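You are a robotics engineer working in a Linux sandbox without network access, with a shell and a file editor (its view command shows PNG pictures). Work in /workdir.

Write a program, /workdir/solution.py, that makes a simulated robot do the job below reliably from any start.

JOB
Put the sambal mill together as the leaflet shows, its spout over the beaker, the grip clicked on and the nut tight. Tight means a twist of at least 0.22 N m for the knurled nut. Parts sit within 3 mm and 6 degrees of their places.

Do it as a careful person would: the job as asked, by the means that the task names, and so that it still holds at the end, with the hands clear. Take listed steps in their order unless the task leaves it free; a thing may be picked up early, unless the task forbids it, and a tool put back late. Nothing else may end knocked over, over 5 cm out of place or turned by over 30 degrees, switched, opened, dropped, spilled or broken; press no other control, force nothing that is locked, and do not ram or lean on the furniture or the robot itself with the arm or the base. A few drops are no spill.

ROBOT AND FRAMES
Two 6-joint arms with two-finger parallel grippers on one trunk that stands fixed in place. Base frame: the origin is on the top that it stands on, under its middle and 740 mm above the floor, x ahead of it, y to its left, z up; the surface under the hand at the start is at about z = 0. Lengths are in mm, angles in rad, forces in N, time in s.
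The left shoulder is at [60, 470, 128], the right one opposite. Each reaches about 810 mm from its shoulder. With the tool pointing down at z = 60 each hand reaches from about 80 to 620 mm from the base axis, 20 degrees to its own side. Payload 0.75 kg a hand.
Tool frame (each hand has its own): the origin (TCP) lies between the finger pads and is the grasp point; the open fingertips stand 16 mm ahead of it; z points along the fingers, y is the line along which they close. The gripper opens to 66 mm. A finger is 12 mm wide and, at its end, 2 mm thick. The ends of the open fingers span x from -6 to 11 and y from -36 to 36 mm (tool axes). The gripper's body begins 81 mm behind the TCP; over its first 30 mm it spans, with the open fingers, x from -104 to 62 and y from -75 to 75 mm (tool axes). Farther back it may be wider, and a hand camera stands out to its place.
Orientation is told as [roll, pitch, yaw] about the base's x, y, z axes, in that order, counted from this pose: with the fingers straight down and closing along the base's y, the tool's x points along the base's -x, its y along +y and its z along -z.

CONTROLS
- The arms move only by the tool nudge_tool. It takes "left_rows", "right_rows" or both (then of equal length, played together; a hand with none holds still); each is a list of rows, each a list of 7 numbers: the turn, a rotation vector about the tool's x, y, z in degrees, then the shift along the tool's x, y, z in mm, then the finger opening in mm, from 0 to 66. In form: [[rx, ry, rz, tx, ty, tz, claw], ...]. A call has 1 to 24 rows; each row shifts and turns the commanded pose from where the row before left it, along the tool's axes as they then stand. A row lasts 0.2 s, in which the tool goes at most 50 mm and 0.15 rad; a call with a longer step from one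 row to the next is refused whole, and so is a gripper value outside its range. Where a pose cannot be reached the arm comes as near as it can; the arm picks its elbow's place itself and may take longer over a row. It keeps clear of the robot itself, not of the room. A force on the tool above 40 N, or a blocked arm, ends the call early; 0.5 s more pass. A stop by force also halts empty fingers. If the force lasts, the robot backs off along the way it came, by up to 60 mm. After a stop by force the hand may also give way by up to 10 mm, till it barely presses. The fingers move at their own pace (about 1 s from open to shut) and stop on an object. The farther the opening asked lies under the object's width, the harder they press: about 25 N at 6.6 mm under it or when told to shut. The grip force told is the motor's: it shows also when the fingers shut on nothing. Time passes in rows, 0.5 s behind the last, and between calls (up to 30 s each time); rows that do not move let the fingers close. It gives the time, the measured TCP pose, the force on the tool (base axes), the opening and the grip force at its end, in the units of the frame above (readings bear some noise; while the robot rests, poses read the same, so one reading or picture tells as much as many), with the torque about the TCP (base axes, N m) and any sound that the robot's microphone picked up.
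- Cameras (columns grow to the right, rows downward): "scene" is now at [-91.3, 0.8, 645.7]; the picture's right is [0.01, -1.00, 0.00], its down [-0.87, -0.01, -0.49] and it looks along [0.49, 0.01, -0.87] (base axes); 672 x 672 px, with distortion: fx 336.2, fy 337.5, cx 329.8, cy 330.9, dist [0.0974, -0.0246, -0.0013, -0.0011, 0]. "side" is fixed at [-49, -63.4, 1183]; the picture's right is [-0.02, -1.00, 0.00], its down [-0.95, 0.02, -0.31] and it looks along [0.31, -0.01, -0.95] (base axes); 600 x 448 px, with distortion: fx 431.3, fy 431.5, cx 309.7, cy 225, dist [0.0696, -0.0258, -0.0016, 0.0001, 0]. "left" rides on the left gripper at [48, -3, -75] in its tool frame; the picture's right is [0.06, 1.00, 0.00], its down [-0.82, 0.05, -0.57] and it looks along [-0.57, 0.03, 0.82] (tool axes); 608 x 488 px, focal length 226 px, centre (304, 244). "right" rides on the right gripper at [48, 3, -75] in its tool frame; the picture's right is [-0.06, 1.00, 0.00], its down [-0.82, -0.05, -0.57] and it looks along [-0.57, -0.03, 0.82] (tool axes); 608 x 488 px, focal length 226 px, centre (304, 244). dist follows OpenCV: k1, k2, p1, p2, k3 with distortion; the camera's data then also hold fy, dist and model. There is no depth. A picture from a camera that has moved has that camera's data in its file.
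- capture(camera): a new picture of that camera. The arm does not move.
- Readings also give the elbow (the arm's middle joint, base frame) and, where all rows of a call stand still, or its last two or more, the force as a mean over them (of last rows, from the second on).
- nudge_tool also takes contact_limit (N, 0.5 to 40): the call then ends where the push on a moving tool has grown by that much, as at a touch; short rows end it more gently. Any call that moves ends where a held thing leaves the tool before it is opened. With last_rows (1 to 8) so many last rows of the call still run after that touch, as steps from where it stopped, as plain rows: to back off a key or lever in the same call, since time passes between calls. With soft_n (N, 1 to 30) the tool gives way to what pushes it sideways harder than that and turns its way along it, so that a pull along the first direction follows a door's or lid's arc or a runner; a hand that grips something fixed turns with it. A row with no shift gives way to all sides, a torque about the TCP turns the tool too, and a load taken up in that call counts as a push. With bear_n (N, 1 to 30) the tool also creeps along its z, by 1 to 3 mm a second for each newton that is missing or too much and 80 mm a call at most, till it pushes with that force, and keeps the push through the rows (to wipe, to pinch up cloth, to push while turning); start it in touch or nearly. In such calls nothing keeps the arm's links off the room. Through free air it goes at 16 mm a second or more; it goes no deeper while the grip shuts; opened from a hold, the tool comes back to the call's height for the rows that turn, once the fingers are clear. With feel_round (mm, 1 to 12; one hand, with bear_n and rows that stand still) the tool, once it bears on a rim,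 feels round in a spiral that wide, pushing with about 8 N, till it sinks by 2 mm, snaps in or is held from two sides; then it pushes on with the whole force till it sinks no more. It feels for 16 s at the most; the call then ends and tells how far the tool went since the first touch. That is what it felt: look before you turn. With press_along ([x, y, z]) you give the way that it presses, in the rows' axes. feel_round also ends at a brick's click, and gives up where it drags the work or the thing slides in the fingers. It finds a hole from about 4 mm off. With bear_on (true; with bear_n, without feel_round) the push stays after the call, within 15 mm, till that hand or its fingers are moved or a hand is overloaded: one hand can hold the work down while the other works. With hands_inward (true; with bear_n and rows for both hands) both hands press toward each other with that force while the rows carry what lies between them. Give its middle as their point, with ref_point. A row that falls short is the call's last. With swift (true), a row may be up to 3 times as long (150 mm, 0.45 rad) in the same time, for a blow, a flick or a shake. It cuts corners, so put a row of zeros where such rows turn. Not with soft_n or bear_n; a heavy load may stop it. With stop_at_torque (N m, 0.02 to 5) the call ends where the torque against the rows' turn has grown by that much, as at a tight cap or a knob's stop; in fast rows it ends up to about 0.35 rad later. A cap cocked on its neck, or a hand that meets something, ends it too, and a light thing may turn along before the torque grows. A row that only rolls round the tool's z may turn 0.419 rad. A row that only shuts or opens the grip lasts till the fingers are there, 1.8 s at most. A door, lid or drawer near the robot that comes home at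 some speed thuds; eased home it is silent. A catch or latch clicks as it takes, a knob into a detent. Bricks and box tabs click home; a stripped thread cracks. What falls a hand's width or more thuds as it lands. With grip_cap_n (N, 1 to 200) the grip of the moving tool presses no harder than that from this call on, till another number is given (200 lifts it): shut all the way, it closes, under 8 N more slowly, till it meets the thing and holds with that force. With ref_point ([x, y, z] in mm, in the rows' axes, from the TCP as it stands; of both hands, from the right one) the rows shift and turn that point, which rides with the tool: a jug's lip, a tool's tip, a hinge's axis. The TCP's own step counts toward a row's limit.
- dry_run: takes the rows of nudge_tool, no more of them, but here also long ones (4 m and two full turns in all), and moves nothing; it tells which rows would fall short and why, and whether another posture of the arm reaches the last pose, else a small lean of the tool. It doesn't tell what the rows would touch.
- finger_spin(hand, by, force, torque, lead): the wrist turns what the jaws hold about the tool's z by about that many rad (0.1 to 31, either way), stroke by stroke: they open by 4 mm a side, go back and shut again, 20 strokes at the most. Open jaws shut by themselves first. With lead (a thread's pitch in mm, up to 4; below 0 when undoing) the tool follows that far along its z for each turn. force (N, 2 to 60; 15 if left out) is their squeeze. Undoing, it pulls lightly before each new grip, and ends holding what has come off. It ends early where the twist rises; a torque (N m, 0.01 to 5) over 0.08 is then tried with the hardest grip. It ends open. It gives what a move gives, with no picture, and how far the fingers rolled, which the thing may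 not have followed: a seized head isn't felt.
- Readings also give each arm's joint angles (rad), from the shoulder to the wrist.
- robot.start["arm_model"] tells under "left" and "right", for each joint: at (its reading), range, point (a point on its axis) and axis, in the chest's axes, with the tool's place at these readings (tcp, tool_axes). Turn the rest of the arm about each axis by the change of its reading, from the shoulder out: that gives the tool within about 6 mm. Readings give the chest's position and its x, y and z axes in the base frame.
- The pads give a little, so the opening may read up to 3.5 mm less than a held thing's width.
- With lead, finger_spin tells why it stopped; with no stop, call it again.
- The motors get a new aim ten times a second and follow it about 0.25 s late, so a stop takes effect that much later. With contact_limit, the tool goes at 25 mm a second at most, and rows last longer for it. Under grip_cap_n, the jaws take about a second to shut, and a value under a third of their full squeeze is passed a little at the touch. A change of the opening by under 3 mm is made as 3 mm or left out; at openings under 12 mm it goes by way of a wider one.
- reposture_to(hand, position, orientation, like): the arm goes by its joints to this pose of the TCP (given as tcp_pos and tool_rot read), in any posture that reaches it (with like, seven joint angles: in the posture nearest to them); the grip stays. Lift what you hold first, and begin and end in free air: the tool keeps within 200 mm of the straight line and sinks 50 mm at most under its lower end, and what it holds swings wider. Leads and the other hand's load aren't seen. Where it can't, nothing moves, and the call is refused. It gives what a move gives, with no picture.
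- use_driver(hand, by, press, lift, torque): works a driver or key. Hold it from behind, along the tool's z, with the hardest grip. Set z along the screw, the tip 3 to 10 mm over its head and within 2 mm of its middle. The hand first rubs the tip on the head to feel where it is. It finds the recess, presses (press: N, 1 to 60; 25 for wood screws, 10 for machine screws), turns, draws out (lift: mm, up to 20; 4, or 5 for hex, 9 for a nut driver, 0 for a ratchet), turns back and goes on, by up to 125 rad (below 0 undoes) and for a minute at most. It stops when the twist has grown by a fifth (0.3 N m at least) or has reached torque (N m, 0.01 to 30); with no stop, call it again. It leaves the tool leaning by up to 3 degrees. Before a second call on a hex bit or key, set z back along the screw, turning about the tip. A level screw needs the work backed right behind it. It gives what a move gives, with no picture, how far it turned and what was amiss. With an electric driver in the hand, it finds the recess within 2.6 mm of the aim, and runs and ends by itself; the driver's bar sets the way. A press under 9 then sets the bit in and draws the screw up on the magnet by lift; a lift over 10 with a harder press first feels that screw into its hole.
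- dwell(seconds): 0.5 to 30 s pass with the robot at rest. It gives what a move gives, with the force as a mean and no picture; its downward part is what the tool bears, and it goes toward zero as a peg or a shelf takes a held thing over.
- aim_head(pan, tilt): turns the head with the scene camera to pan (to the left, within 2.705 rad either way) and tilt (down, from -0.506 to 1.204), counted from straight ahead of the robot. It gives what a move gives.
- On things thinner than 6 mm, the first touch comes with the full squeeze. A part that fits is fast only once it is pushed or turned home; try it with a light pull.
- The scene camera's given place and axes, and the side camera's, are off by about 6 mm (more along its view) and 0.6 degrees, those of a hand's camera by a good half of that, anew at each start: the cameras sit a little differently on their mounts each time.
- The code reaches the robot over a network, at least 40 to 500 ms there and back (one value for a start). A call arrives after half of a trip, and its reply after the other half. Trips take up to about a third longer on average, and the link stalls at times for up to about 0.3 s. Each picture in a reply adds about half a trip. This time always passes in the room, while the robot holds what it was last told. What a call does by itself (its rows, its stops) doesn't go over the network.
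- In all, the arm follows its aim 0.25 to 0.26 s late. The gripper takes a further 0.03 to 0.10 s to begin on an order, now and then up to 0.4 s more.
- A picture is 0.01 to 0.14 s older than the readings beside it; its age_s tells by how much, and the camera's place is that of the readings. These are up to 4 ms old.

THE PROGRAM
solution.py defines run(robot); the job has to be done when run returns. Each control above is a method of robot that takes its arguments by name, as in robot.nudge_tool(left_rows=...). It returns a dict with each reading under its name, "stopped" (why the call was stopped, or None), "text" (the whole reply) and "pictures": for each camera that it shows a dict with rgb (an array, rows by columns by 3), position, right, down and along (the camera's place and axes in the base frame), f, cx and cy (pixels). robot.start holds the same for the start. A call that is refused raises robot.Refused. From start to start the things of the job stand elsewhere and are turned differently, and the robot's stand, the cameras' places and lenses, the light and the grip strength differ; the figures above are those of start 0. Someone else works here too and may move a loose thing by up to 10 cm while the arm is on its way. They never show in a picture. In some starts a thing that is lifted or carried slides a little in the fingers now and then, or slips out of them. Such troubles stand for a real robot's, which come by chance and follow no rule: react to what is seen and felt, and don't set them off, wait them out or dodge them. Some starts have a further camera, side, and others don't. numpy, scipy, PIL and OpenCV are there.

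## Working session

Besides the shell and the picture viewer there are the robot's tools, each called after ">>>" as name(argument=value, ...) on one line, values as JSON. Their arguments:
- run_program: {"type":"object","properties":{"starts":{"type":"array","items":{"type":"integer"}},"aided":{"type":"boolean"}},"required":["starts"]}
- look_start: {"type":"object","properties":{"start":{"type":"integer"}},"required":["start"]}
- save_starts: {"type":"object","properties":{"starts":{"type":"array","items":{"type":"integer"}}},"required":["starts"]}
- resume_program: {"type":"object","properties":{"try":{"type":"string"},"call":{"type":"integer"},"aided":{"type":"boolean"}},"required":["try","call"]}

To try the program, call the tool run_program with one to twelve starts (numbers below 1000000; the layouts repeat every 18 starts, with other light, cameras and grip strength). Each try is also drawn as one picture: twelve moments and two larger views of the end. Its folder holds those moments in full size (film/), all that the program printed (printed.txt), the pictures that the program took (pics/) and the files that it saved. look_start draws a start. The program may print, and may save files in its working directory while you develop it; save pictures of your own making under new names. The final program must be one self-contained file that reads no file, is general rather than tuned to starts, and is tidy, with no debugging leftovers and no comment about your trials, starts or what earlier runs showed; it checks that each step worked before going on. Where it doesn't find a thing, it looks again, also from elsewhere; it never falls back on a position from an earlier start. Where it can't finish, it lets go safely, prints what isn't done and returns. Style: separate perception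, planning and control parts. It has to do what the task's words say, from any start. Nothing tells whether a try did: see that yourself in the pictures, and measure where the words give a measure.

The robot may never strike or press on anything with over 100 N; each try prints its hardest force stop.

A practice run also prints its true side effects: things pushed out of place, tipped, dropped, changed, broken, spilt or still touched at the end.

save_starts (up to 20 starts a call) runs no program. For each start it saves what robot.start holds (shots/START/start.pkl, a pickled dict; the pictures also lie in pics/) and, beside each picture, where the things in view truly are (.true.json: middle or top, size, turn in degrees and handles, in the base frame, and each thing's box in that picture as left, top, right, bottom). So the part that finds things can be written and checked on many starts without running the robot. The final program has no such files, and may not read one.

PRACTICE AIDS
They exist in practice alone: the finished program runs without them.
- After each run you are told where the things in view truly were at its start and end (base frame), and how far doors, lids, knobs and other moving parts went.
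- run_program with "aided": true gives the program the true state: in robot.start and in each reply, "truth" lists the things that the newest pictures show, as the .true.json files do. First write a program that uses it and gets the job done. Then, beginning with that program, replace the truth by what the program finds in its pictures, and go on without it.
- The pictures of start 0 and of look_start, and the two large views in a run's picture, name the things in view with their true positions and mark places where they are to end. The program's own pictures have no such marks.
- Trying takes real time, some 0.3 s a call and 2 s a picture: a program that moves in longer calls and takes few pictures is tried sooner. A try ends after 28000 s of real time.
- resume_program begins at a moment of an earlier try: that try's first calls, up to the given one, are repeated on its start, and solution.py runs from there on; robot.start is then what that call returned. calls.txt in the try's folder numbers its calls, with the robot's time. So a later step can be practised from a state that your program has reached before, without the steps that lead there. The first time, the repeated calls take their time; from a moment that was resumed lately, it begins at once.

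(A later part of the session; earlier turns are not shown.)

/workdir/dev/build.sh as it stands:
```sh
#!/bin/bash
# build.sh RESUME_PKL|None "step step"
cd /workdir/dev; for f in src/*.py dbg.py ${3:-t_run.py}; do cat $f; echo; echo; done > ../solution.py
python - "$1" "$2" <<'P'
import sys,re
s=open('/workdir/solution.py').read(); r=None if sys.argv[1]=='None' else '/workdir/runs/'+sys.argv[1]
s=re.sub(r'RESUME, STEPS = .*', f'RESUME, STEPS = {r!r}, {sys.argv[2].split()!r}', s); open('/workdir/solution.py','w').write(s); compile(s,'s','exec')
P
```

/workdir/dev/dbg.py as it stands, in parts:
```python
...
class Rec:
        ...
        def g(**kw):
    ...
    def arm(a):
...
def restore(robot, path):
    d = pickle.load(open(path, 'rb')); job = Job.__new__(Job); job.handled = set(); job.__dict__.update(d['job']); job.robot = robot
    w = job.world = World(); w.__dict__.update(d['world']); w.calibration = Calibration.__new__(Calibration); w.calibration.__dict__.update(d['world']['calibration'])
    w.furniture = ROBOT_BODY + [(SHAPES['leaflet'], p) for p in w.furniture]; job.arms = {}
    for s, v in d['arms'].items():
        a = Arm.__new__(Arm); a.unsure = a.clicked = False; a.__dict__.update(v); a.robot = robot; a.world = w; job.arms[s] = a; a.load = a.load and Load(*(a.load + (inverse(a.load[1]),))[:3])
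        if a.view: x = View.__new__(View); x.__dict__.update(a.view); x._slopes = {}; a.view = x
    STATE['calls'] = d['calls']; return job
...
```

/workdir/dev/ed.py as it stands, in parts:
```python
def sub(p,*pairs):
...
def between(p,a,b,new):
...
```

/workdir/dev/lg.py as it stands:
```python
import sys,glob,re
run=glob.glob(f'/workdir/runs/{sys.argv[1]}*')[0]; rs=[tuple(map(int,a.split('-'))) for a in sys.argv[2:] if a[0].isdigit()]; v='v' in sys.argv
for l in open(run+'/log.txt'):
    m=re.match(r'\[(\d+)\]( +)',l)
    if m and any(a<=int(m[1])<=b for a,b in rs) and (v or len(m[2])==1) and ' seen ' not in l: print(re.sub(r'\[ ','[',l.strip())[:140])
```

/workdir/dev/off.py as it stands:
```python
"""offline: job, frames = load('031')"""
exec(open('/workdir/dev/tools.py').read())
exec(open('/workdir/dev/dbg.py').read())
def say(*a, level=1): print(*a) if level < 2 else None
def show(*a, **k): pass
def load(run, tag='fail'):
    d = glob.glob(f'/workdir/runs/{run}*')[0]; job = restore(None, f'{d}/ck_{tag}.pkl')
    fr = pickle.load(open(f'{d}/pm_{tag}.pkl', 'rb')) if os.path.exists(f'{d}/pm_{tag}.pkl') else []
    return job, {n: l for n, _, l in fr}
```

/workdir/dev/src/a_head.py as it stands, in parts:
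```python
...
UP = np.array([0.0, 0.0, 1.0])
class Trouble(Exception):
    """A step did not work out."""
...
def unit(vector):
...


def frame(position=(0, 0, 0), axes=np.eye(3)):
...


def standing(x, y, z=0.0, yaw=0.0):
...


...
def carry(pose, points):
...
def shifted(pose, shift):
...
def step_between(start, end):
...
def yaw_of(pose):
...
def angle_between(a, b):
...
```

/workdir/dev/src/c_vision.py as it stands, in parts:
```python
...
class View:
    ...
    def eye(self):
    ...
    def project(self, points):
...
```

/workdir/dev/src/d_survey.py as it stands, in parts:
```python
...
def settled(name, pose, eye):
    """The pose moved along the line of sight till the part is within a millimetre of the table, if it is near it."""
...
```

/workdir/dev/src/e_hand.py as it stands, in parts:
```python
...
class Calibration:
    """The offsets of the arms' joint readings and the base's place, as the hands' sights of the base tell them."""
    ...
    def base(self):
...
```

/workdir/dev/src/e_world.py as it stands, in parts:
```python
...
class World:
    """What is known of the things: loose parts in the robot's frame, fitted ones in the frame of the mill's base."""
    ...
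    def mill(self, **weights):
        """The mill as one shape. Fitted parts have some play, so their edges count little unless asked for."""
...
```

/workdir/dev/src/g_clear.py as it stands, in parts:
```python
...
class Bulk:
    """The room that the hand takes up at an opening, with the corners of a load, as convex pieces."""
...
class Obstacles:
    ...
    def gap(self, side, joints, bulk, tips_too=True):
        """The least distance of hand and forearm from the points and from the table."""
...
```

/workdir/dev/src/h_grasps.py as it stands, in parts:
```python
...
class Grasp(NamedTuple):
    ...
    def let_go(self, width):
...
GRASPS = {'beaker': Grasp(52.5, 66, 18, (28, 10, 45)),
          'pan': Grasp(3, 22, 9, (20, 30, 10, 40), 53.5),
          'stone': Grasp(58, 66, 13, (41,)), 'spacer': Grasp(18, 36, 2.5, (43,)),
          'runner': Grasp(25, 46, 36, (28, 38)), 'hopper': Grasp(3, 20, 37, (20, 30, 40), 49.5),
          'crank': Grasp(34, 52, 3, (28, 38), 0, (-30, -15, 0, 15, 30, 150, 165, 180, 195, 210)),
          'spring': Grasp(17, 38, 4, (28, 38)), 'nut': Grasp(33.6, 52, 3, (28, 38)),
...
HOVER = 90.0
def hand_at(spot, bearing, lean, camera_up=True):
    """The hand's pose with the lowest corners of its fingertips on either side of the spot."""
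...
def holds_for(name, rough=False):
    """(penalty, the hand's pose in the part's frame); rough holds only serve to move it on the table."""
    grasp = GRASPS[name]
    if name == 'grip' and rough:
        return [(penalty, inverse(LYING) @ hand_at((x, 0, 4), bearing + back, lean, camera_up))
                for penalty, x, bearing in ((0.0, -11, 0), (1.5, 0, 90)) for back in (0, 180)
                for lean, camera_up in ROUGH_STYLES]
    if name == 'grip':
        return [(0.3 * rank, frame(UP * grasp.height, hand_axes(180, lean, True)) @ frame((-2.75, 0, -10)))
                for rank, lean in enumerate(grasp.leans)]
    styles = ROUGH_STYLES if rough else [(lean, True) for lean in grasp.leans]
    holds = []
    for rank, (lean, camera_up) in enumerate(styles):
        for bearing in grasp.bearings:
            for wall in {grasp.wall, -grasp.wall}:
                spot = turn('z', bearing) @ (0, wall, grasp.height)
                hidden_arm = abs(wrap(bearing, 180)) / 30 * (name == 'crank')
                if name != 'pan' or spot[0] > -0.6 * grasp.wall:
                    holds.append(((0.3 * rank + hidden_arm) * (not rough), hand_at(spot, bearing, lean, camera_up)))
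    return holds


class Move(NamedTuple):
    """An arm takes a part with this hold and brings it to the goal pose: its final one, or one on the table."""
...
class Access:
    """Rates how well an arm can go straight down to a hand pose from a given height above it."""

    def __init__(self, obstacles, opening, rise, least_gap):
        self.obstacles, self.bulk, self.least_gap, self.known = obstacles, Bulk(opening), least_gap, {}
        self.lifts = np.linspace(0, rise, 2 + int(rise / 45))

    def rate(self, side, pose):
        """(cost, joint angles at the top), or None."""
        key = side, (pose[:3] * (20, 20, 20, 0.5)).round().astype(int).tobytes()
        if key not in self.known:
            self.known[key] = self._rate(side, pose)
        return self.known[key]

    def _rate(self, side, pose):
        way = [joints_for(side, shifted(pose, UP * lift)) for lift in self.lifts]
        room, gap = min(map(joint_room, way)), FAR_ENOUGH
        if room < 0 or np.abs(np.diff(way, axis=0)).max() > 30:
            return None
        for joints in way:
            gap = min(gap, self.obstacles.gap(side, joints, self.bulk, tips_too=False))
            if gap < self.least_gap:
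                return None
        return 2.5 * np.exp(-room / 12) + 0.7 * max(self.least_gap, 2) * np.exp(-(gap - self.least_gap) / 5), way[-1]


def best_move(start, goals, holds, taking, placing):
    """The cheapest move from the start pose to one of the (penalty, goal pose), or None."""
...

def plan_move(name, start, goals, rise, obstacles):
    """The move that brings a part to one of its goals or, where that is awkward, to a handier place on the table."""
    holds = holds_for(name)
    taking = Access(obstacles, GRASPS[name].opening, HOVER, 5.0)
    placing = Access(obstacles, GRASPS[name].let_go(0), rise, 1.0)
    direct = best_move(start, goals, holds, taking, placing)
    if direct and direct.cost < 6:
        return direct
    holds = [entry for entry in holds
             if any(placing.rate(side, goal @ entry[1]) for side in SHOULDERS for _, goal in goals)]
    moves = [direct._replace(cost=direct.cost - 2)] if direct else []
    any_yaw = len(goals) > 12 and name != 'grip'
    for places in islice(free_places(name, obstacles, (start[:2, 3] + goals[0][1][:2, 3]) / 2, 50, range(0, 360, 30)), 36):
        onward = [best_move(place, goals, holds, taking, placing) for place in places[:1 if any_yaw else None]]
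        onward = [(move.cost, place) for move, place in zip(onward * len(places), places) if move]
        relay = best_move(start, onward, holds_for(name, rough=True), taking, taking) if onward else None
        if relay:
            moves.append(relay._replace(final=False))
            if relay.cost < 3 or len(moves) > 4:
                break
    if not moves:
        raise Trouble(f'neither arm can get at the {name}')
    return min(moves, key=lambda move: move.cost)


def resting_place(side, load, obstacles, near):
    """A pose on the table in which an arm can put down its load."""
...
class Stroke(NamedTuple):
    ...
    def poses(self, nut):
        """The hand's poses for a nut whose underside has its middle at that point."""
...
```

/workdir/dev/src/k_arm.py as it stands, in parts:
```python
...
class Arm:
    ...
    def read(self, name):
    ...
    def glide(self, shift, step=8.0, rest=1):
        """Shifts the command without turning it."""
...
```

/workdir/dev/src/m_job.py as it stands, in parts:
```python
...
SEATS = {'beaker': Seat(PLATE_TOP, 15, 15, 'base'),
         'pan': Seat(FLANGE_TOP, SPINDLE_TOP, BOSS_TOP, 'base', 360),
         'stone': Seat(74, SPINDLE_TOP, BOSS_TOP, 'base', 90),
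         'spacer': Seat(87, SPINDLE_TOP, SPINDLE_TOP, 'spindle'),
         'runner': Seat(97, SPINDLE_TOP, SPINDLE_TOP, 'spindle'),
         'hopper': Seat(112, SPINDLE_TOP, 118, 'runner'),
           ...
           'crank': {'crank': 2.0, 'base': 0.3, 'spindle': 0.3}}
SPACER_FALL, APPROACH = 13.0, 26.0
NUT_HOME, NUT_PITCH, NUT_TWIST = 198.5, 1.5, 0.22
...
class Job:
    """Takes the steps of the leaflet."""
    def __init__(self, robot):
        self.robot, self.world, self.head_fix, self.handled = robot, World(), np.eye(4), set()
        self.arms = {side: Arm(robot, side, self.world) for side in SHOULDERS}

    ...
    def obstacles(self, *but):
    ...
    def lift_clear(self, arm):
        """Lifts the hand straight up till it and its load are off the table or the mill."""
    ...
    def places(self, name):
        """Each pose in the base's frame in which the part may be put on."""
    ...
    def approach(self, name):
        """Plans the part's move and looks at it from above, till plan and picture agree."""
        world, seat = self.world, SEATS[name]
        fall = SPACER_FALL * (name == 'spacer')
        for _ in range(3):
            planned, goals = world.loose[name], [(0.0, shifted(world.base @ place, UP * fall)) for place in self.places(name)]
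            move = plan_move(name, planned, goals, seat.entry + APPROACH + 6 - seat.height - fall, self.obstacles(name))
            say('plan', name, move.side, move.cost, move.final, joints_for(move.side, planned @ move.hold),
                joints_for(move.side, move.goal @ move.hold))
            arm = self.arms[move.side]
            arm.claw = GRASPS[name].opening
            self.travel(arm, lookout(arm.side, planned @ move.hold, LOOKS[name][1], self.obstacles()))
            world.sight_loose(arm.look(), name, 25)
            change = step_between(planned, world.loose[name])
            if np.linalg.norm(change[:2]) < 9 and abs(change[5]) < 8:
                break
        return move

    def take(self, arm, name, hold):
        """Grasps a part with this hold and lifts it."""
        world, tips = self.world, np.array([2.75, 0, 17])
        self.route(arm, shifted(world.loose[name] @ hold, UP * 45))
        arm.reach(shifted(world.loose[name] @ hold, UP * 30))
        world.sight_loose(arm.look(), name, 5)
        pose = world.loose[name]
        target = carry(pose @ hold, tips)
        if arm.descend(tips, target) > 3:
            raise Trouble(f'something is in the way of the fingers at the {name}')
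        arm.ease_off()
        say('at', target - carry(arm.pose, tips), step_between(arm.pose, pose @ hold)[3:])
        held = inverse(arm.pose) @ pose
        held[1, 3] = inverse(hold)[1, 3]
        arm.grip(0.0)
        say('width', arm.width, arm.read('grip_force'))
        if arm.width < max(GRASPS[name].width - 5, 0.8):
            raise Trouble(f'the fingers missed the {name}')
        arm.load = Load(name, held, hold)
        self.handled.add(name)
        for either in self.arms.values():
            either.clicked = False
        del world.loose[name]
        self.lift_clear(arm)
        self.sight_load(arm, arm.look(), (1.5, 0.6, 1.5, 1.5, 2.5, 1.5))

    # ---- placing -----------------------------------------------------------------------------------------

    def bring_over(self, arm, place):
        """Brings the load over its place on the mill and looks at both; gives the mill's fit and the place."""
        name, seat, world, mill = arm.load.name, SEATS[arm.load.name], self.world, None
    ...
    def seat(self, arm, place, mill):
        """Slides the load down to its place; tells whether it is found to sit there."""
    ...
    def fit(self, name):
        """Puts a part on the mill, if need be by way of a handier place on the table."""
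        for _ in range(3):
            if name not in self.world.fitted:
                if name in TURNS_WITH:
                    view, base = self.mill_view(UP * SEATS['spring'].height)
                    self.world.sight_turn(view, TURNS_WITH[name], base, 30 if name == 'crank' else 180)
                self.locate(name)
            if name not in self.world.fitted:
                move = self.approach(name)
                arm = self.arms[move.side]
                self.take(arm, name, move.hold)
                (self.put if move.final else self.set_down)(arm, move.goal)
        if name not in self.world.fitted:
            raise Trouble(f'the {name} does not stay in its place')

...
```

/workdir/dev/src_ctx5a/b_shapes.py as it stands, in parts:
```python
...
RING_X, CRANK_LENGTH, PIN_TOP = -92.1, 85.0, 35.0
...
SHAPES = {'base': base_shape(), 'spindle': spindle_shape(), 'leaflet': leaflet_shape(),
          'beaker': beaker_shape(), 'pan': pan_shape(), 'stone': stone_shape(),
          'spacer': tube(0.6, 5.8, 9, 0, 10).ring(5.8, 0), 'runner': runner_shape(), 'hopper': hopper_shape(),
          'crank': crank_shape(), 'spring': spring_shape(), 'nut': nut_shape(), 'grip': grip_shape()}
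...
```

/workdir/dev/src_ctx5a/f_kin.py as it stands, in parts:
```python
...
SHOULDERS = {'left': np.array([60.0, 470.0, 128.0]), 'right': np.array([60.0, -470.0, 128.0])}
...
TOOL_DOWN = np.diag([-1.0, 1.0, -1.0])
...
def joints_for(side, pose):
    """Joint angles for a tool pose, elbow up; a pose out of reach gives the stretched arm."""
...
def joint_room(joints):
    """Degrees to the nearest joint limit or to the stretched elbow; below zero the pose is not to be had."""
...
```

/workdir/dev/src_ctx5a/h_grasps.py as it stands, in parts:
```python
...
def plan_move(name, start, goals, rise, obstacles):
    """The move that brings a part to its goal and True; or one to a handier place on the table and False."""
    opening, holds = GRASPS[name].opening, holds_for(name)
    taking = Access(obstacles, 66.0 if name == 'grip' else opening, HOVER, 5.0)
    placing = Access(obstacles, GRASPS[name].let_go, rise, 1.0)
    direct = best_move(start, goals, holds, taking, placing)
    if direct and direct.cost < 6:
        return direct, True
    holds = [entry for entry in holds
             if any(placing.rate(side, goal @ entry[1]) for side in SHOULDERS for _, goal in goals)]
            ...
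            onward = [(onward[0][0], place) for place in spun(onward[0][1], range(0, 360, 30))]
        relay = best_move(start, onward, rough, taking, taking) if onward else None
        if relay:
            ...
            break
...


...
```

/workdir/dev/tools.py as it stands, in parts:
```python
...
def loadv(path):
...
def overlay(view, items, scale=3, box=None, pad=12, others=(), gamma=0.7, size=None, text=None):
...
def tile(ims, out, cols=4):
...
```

>>> run_program(starts=[4], aided=true)

```text
start 4: the program ran to its end; ended at 86 s after 27 calls; force stops 0; side effects: none; picture: runs/036_start4/film.png
truly, at the start (base frame, mm): steel beaker middle [75.0, 138.0, 23.0], turned -2.0 degrees; spouted catch pan middle [326.0, 154.0, 14.0], turned -92.0 degrees; grooved bed stone middle [36.0, 225.0, 11.0], turned -76.0 degrees; brass spacer middle [36.0, 301.0, 5.0], turned -81.0 degrees; runner stone middle [247.0, -7.0, 40.0], turned 119.0 degrees; mill hopper middle [220.0, -123.0, 23.0], turned 177.0 degrees; crank arm middle [104.0, -107.0, 18.0], turned -120.0 degrees; pressure spring middle [145.0, 237.0, 9.0], turned -82.0 degrees; knurled nut middle [205.0, -408.0, 8.0], turned -39.0 degrees; wooden crank grip middle [-100.0, -205.0, 14.0], turned 77.0 degrees; leaflet middle [411.0, -148.0, 133.0], turned -91.0 degrees; tomato middle [391.0, 450.0, 24.0], turned -90.0 degrees; tomato middle [436.0, 390.0, 25.0], turned -50.0 degrees; tomato middle [386.0, 335.0, 25.0], turned -10.0 degrees; enamel plate middle [411.0, 390.0, 8.0], turned -90.0 degrees
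truly, at the end (base frame, mm): steel beaker middle [75.0, 138.0, 23.0], turned -2.0 degrees; spouted catch pan middle [326.0, 154.0, 14.0], turned -92.0 degrees; grooved bed stone middle [36.0, 225.0, 11.0], turned -76.0 degrees; brass spacer middle [36.0, 301.0, 5.0], turned -81.0 degrees; runner stone middle [247.0, -7.0, 40.0], turned 119.0 degrees; mill hopper middle [220.0, -123.0, 23.0], turned 177.0 degrees; crank arm middle [104.0, -107.0, 18.0], turned -120.0 degrees; pressure spring middle [145.0, 237.0, 9.0], turned -82.0 degrees; knurled nut middle [205.0, -408.0, 8.0], turned -39.0 degrees; wooden crank grip middle [-100.0, -205.0, 14.0], turned 77.0 degrees; tomato middle [391.0, 450.0, 24.0], turned -90.0 degrees; tomato middle [436.0, 390.0, 25.0], turned -50.0 degrees; tomato middle [386.0, 335.0, 25.0], turned -10.0 degrees; enamel plate middle [411.0, 390.0, 8.0], turned -90.0 degrees; leaflet middle [411.0, -148.0, 133.0], turned -91.0 degrees; leaflet middle [425.0, -805.0, 133.0], turned -90.0 degrees
find@24
```

```bash
cd /workdir/dev; python lg.py 036 0-30 | grep -v CHECK | cut -c1-150 | tail -4; python - <<'E'
exec(open('off.py').read())
ims=[]
for f in sorted(glob.glob('/workdir/runs/036*/fits/*mill.pkl')):
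    d=pickle.load(open(f,'rb')); v=loadv(d['pic']); v.pose=d['cam']
    c=v.project(np.array([30,15,50.])).astype(int); box=(c[0]-70,c[1]-70,c[0]+70,c[1]+70)
    ims.append(overlay(v,[(SHAPES['beaker'],d['pose']@frame((RING_X,0,10)))],box=box,size=300,gamma=0.55,text=os.path.basename(f)[:4]))
tile(ims,'/workdir/v/a.png',4)
E
```

```text
[19] mill 0.73 1283.57 tip [12.34 -3.42 -1.35] [-0.25 -0.12 -1.75]
[22] mill 0.76 1208.58 tip [-0.67 -3.31 2.05] [-0.27 0.37 -0.85]
[24] mill 0.70 1120.49 tip [3.12 -3.21 7.41] [0.35 0.15 -0.84]
[24] cal [144.69 23.83 0.25 2.44 -0.55 -1.24 -6.17 1.89 1.15 1.41 -0.25 0.15 -4.43 -0.69 0.57] [[-3.45 -4.18 12.02 -0.45 -0.02 -1.53] [4.97 
```

View /workdir/v/a.png

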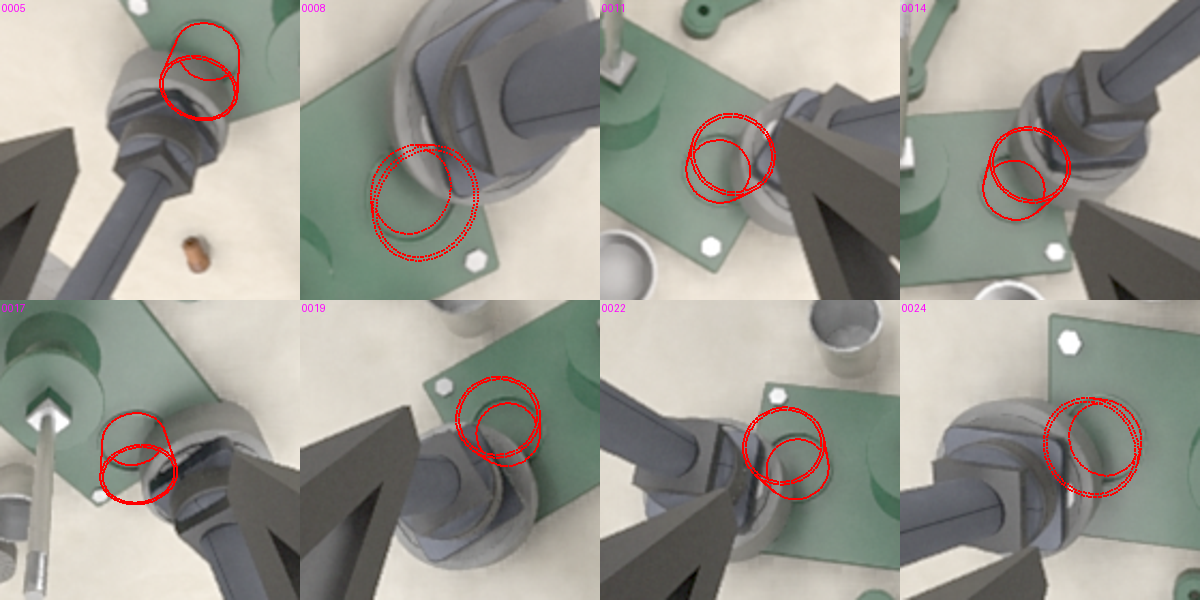

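```bash
cd /workdir/dev; timeout 500 python pl1.py 3 4 7 9; cat > o1.py <<'E'
exec(open('/workdir/dev/off.py').read())
job,_=load('036','find'); w=job.world; goal=w.base@frame((RING_X,0,10)); ob=job.obstacles()
for side in SHOULDERS:
  for pen,h in holds_for('beaker'):
    j=joints_for(side,goal@h); g=ob.gap(side,j,Bulk(66),False)
    if joint_room(j)>0 and g>-5: print(side,round(yaw_of(goal@h@frame(axes=TOOL_DOWN))),round(angle_between(h[:3,2],-UP)),round(joint_room(j)),round(g,1),round(ob.gap(side,joints_for(side,shifted(goal@h,UP*37)),Bulk(66),False),1))
E
python o1.py
```

```text
4 4s  bea:l2 pan:l2 sto:l2 spa:l1 run:r1 hop:r1 cra:r3 spr:l1 nut:r1 gri:r1 press:r7
3 24s  bea:l0 pan:l3> pan:l2 sto:l1 spa:l1 run:FAIL hop:r3 cra:r4 spr:l1 nut:l2 gri:r1 press:r35
9 16s  bea:l1 pan:l2 sto:r3 spa:l1 run:r1 hop:l1 cra:r1 spr:l1 nut:r1 gri:r4> gri:l1 press:l0
7 41s  bea:l0 pan:l3 sto:l2 spa:l1 run:r1 hop:r1 cra:r3 spr:l1 nut:r1 gri:FAIL press:r7
left 30 28 41 -3.8 5.9
left -15 10 40 -3.8 -2.1
left 15 10 43 -2.1 -2.1
left 30 10 45 5.9 11.8
left 45 10 43 -3.6 8.3
left 60 10 26 -4.6 0.8
right -30 28 39 -5.0 -2.2
right -15 10 35 -3.8 -2.1
right 15 10 31 -2.1 -2.1
right 30 10 29 5.9 11.8
right 45 10 28 -3.6 8.3
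right 60 10 26 -4.6 0.8
```

```bash
cd /workdir/dev; cat > o1.py <<'E'
exec(open('/workdir/dev/off.py').read())
def setup(s,upto):
    L=pickle.load(open(f'/workdir/dev/lay{s}.pkl','rb')); job=Job.__new__(Job); w=job.world=World()
    w.calibration=Calibration(L['base']); w.fitted={'base':np.eye(4),'spindle':np.eye(4)}
    if L.get('leaflet') is not None: w.furniture.append((SHAPES['leaflet'],L['leaflet']))
    w.loose={k:v for k,v in L.items() if v is not None and k in SEATS}
    for n in SEATS:
        if n==upto: break
        w.fitted[n]=job.places(n)[0]; w.loose.pop(n)
    return job,w
if __name__=='__main__':
  job,w=setup(7,'grip')
  for yaw in range(0,360,30):
    w.fitted['crank']=standing(0,0,163.3,yaw); ob=job.obstacles('grip'); pl=Access(ob,43,55,1.0); tk=Access(ob,66,HOVER,5.0)
    c=[r[0] for side in SHOULDERS for p in job.places('grip') for _,h in holds_for('grip') for r in [pl.rate(side,w.base@p@h)] if r]
    t=[r[0] for side in SHOULDERS for _,h in holds_for('grip',True) for r in [tk.rate(side,w.loose['grip']@h)] if r]
    print(yaw,len(c),round(min(c,default=99),1),'take',len(t),round(min(t,default=99),1))
E
python o1.py
```

```text
0 41 0.1 take 0 99
30 40 0.1 take 0 99
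60 41 0.1 take 0 99
90 55 0.1 take 0 99
120 75 0.1 take 0 99
150 72 0.1 take 0 99
180 64 0.1 take 0 99
210 69 0.1 take 0 99
240 69 0.1 take 0 99
270 51 0.1 take 0 99
300 43 0.1 take 0 99
330 42 0.1 take 0 99
```

```bash
cd /workdir/dev; cat > o2.py <<'E'
__name__='x'; exec(open('/workdir/dev/o1.py').read())
job,w=setup(7,'grip'); ob=job.obstacles('grip'); g=w.loose['grip']; print(carry(g,[(0,0,0),(0,0,48)]))
for side in ('right',):
  for pen,h in holds_for('grip',True):
    p=g@h; js=[joints_for(side,shifted(p,UP*z)) for z in (0,30,60,90)]
    if min(map(joint_room,js))>0: print(pen,round(yaw_of(p@frame(axes=TOOL_DOWN))),round(angle_between(p[:3,2],-UP)),[round(ob.gap(side,j,Bulk(66),False)) for j in js],[round(ob.gap(side,j,Bulk(46),False)) for j in js])
E
python o2.py
```

```text
[[ 242.51 -137.74   11.49]
 [ 247.49  -90.26   16.51]]
0.0 -96 0 [-3, -3, -3, 16] [-3, -3, -3, 16]
0.0 -96 20 [-21, -16, -7, 0] [-21, -16, -7, 0]
0.0 -96 35 [-23, -18, -11, -16] [-23, -18, -12, -16]
0.0 84 20 [-23, -18, -10, -10] [-23, -18, -10, -12]
0.0 84 35 [-22, -18, -11, -18] [-22, -18, -14, -17]
0.0 84 0 [-11, -3, 2, -3] [-11, -3, 2, -3]
0.0 84 20 [-7, 11, 8, 17] [-7, 11, 8, 17]
0.0 84 35 [2, 22, 23, 21] [2, 22, 23, 21]
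0.0 84 50 [4, 22, 21, 22] [5, 23, 21, 22]
0.0 -96 20 [1, 11, 16, 20] [1, 11, 16, 20]
0.0 -96 35 [2, 25, 22, 20] [2, 25, 22, 20]
0.0 -96 45 [3, 23, 20, 20] [4, 24, 20, 20]
1.5 -6 0 [-18, -18, -16, -18] [-15, -15, -13, -13]
1.5 -6 20 [-14, -14, -9, -13] [-8, -10, -3, -7]
1.5 -6 35 [-9, -8, 2, -4] [-2, -4, 7, -1]
1.5 -6 50 [-14, -2, 1, 1] [-4, 0, 10, 5]
1.5 174 20 [-7, -10, -1, -8] [-4, -4, 3, -3]
1.5 174 35 [-13, -3, 1, 1] [-4, 0, 8, 5]
1.5 174 45 [-14, -6, 1, 7] [-4, -4, 10, 10]
1.5 174 0 [-17, -17, -13, -13] [-12, -12, -7, -7]
1.5 174 20 [-17, -18, -18, -18] [-18, -18, -13, -14]
1.5 174 35 [-17, -12, -17, -15] [-18, -18, -14, -18]
1.5 174 50 [-17, -15, -12, -18] [-17, -18, -10, -18]
1.5 -6 20 [-18, -13, -18, -16] [-18, -18, -13, -17]
1.5 -6 35 [-17, -13, -15, -18] [-16, -18, -10, -18]
1.5 -6 45 [-13, -16, -11, -18] [-13, -18, -14, -16]
```

```bash
cd /workdir/dev; python - <<'E'
from ed import *
sub('src/h_grasps.py','''                for penalty, x, bearing in ((0.0, -11, 0), (1.5, 0, 90)) for back in (0, 180)''','''                for penalty, x, bearing in ((0.0, -11, 0), (0.8, 8, 0), (1.5, 0, 90)) for back in (0, 180)''',
'''                    holds.append(((0.3 * rank + hidden_arm) * (not rough), hand_at(spot, bearing, lean, camera_up)))
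    return holds
''','''                    holds.append(((0.3 * rank + hidden_arm) * (not rough), hand_at(spot, bearing, lean, camera_up)))
    if name == 'runner' and rough:
        holds += [(penalty + 0.7, shifted(hold, UP * 20)) for penalty, hold in holds]
    return holds
''','''    """Rates how well an arm can go straight down to a hand pose from a given height above it."""

    def __init__(self, obstacles, opening, rise, least_gap):
        self.obstacles, self.bulk, self.least_gap, self.known = obstacles, Bulk(opening), least_gap, {}
        self.lifts = np.linspace(0, rise, 2 + int(rise / 45))
''','''    """Rates how well an arm can go straight down to a hand pose from a given height above it. Poses like those
    that have been tried in vain cost more."""

    def __init__(self, obstacles, opening, rise, least_gap, tried=()):
        self.obstacles, self.bulk, self.least_gap, self.known = obstacles, Bulk(opening), least_gap, {}
        self.lifts, self.tried = np.linspace(0, rise, 2 + int(rise / 45)), tried
''','''        return 2.5 * np.exp(-room / 12) + 0.7 * max(self.least_gap, 2) * np.exp(-(gap - self.least_gap) / 5), way[-1]
''','''        repeats = sum(np.linalg.norm(step_between(pose, other) / (25, 25, 25, 9, 9, 9)) < 1 for other in self.tried)
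        tightness = 0.7 * max(self.least_gap, 2) * np.exp(-(gap - self.least_gap) / 5)
        return 2.5 * np.exp(-room / 12) + tightness + 0.7 * repeats, way[-1]
''')
between('src/h_grasps.py','def plan_move','    direct = best_move','''def plan_move(name, start, goals, rise, obstacles, tried=()):
    """The move that brings a part to one of its goals or, where that is awkward, to a handier place on the table."""
    for margin in (5.0, 0.0):
        taking = Access(obstacles, GRASPS[name].opening, HOVER, margin, tried)
        placing = Access(obstacles, GRASPS[name].let_go(0), rise, margin - 4, tried)
        moves = moves_for(name, start, goals, taking, placing)
        if moves:
            return min(moves, key=lambda move: move.cost)
    raise Trouble(f'neither arm can get at the {name}')


def moves_for(name, start, goals, taking, placing):
    holds, obstacles = holds_for(name), taking.obstacles
''')
sub('src/h_grasps.py','''        return direct
''','''        return [direct]
''','''    if not moves:
        raise Trouble(f'neither arm can get at the {name}')
    return min(moves, key=lambda move: move.cost)


def resting''','''    return moves


def resting''','''    any_yaw = len(goals) > 12 and name != 'grip'
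''','''    any_yaw, rough = len(goals) > 12 and name != 'grip', holds_for(name, rough=True)
    if not any(taking.rate(side, start @ hold) for side in SHOULDERS for _, hold in rough):
        return moves
''',"best_move(start, onward, holds_for(name, rough=True), taking, taking)","best_move(start, onward, rough, taking, taking)")
sub('src/m_job.py',"self.robot, self.world, self.head_fix, self.handled = robot, World(), np.eye(4), set()","self.robot, self.world, self.head_fix = robot, World(), np.eye(4)\n        self.handled, self.tried = set(), []",
"            move = plan_move(name, planned, goals, seat.entry + APPROACH + 6 - seat.height - fall, self.obstacles(name))",
"            move = plan_move(name, planned, goals, seat.entry + APPROACH + 6 - seat.height - fall,\n                             self.obstacles(name), self.tried)",
'''        pose = world.loose[name]
        target =''','''        pose = world.loose[name]
        self.tried.append(pose @ hold)
        target =''','''        del world.loose[name]
        self.lift_clear(arm)
''','''        del world.loose[name]
        away = carry(pose, SHAPES[name].cloud)[:, :2] - world.base[:2, 3]
        overhang = MILL_RADIUS + 12 - np.linalg.norm(away, axis=1).min()
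        if 'pan' in world.fitted and 0 < overhang < 25:
            arm.glide(UP * 12)
            arm.glide(np.r_[unit(away.mean(0)) * (overhang + 4), 0])
        self.lift_clear(arm)
''',"SPACER_FALL, APPROACH = 13.0, 26.0","SPACER_FALL, APPROACH, MILL_RADIUS = 13.0, 26.0, 55.0",
'''            self.lift_clear(arm)
        else:
            raise Trouble(f'the {name} does not go on')
''','''            self.lift_clear(arm)
        else:
            self.tried.append(goal @ arm.load.hold)
            raise Trouble(f'the {name} does not go on')
''','''        if name not in self.world.fitted:
            raise Trouble(f'the {name} does not stay in its place')
''','''        if name not in self.world.fitted:
            raise Trouble(f'the {name} does not stay in its place')
        self.tried.clear()
''')
sub('dbg.py',"job.handled = set();","job.handled, job.tried = set(), [];")
E
timeout 500 python pl1.py 3 4 7 9 0 2
```

```text
4 4s  bea:l2 pan:l2 sto:l2 spa:l1 run:r1 hop:r1 cra:r3 spr:l1 nut:r1 gri:r1 press:r7
3 6s  bea:l0 pan:l3> pan:l2 sto:l1 spa:l1 run:l3> run:l1 hop:r3 cra:r3 spr:l1 nut:l2 gri:r1 press:l28
7 13s  bea:l0 pan:l3 sto:l2 spa:l1 run:r1 hop:r1 cra:r3 spr:l1 nut:r1 gri:r3> gri:r1 press:r7
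9 13s  bea:l1 pan:l2 sto:r3 spa:l1 run:r1 hop:l1 cra:r1 spr:l1 nut:r1 gri:r3> gri:r1 press:l0
0 11s  bea:l0 pan:l3 sto:l2 spa:l1 run:l1 hop:r2 cra:r1 spr:l1 nut:r1 gri:r5> gri:r1 press:r21
2 11s  bea:l0 pan:l2 sto:r4> sto:r2 spa:l1 run:r1 hop:r1 cra:r4 spr:l1 nut:r1 gri:r1 press:l21
```

```bash
cd /workdir/dev; cp -r src src_ctx6a
./build.sh None ""
```

```text
(no output)
```

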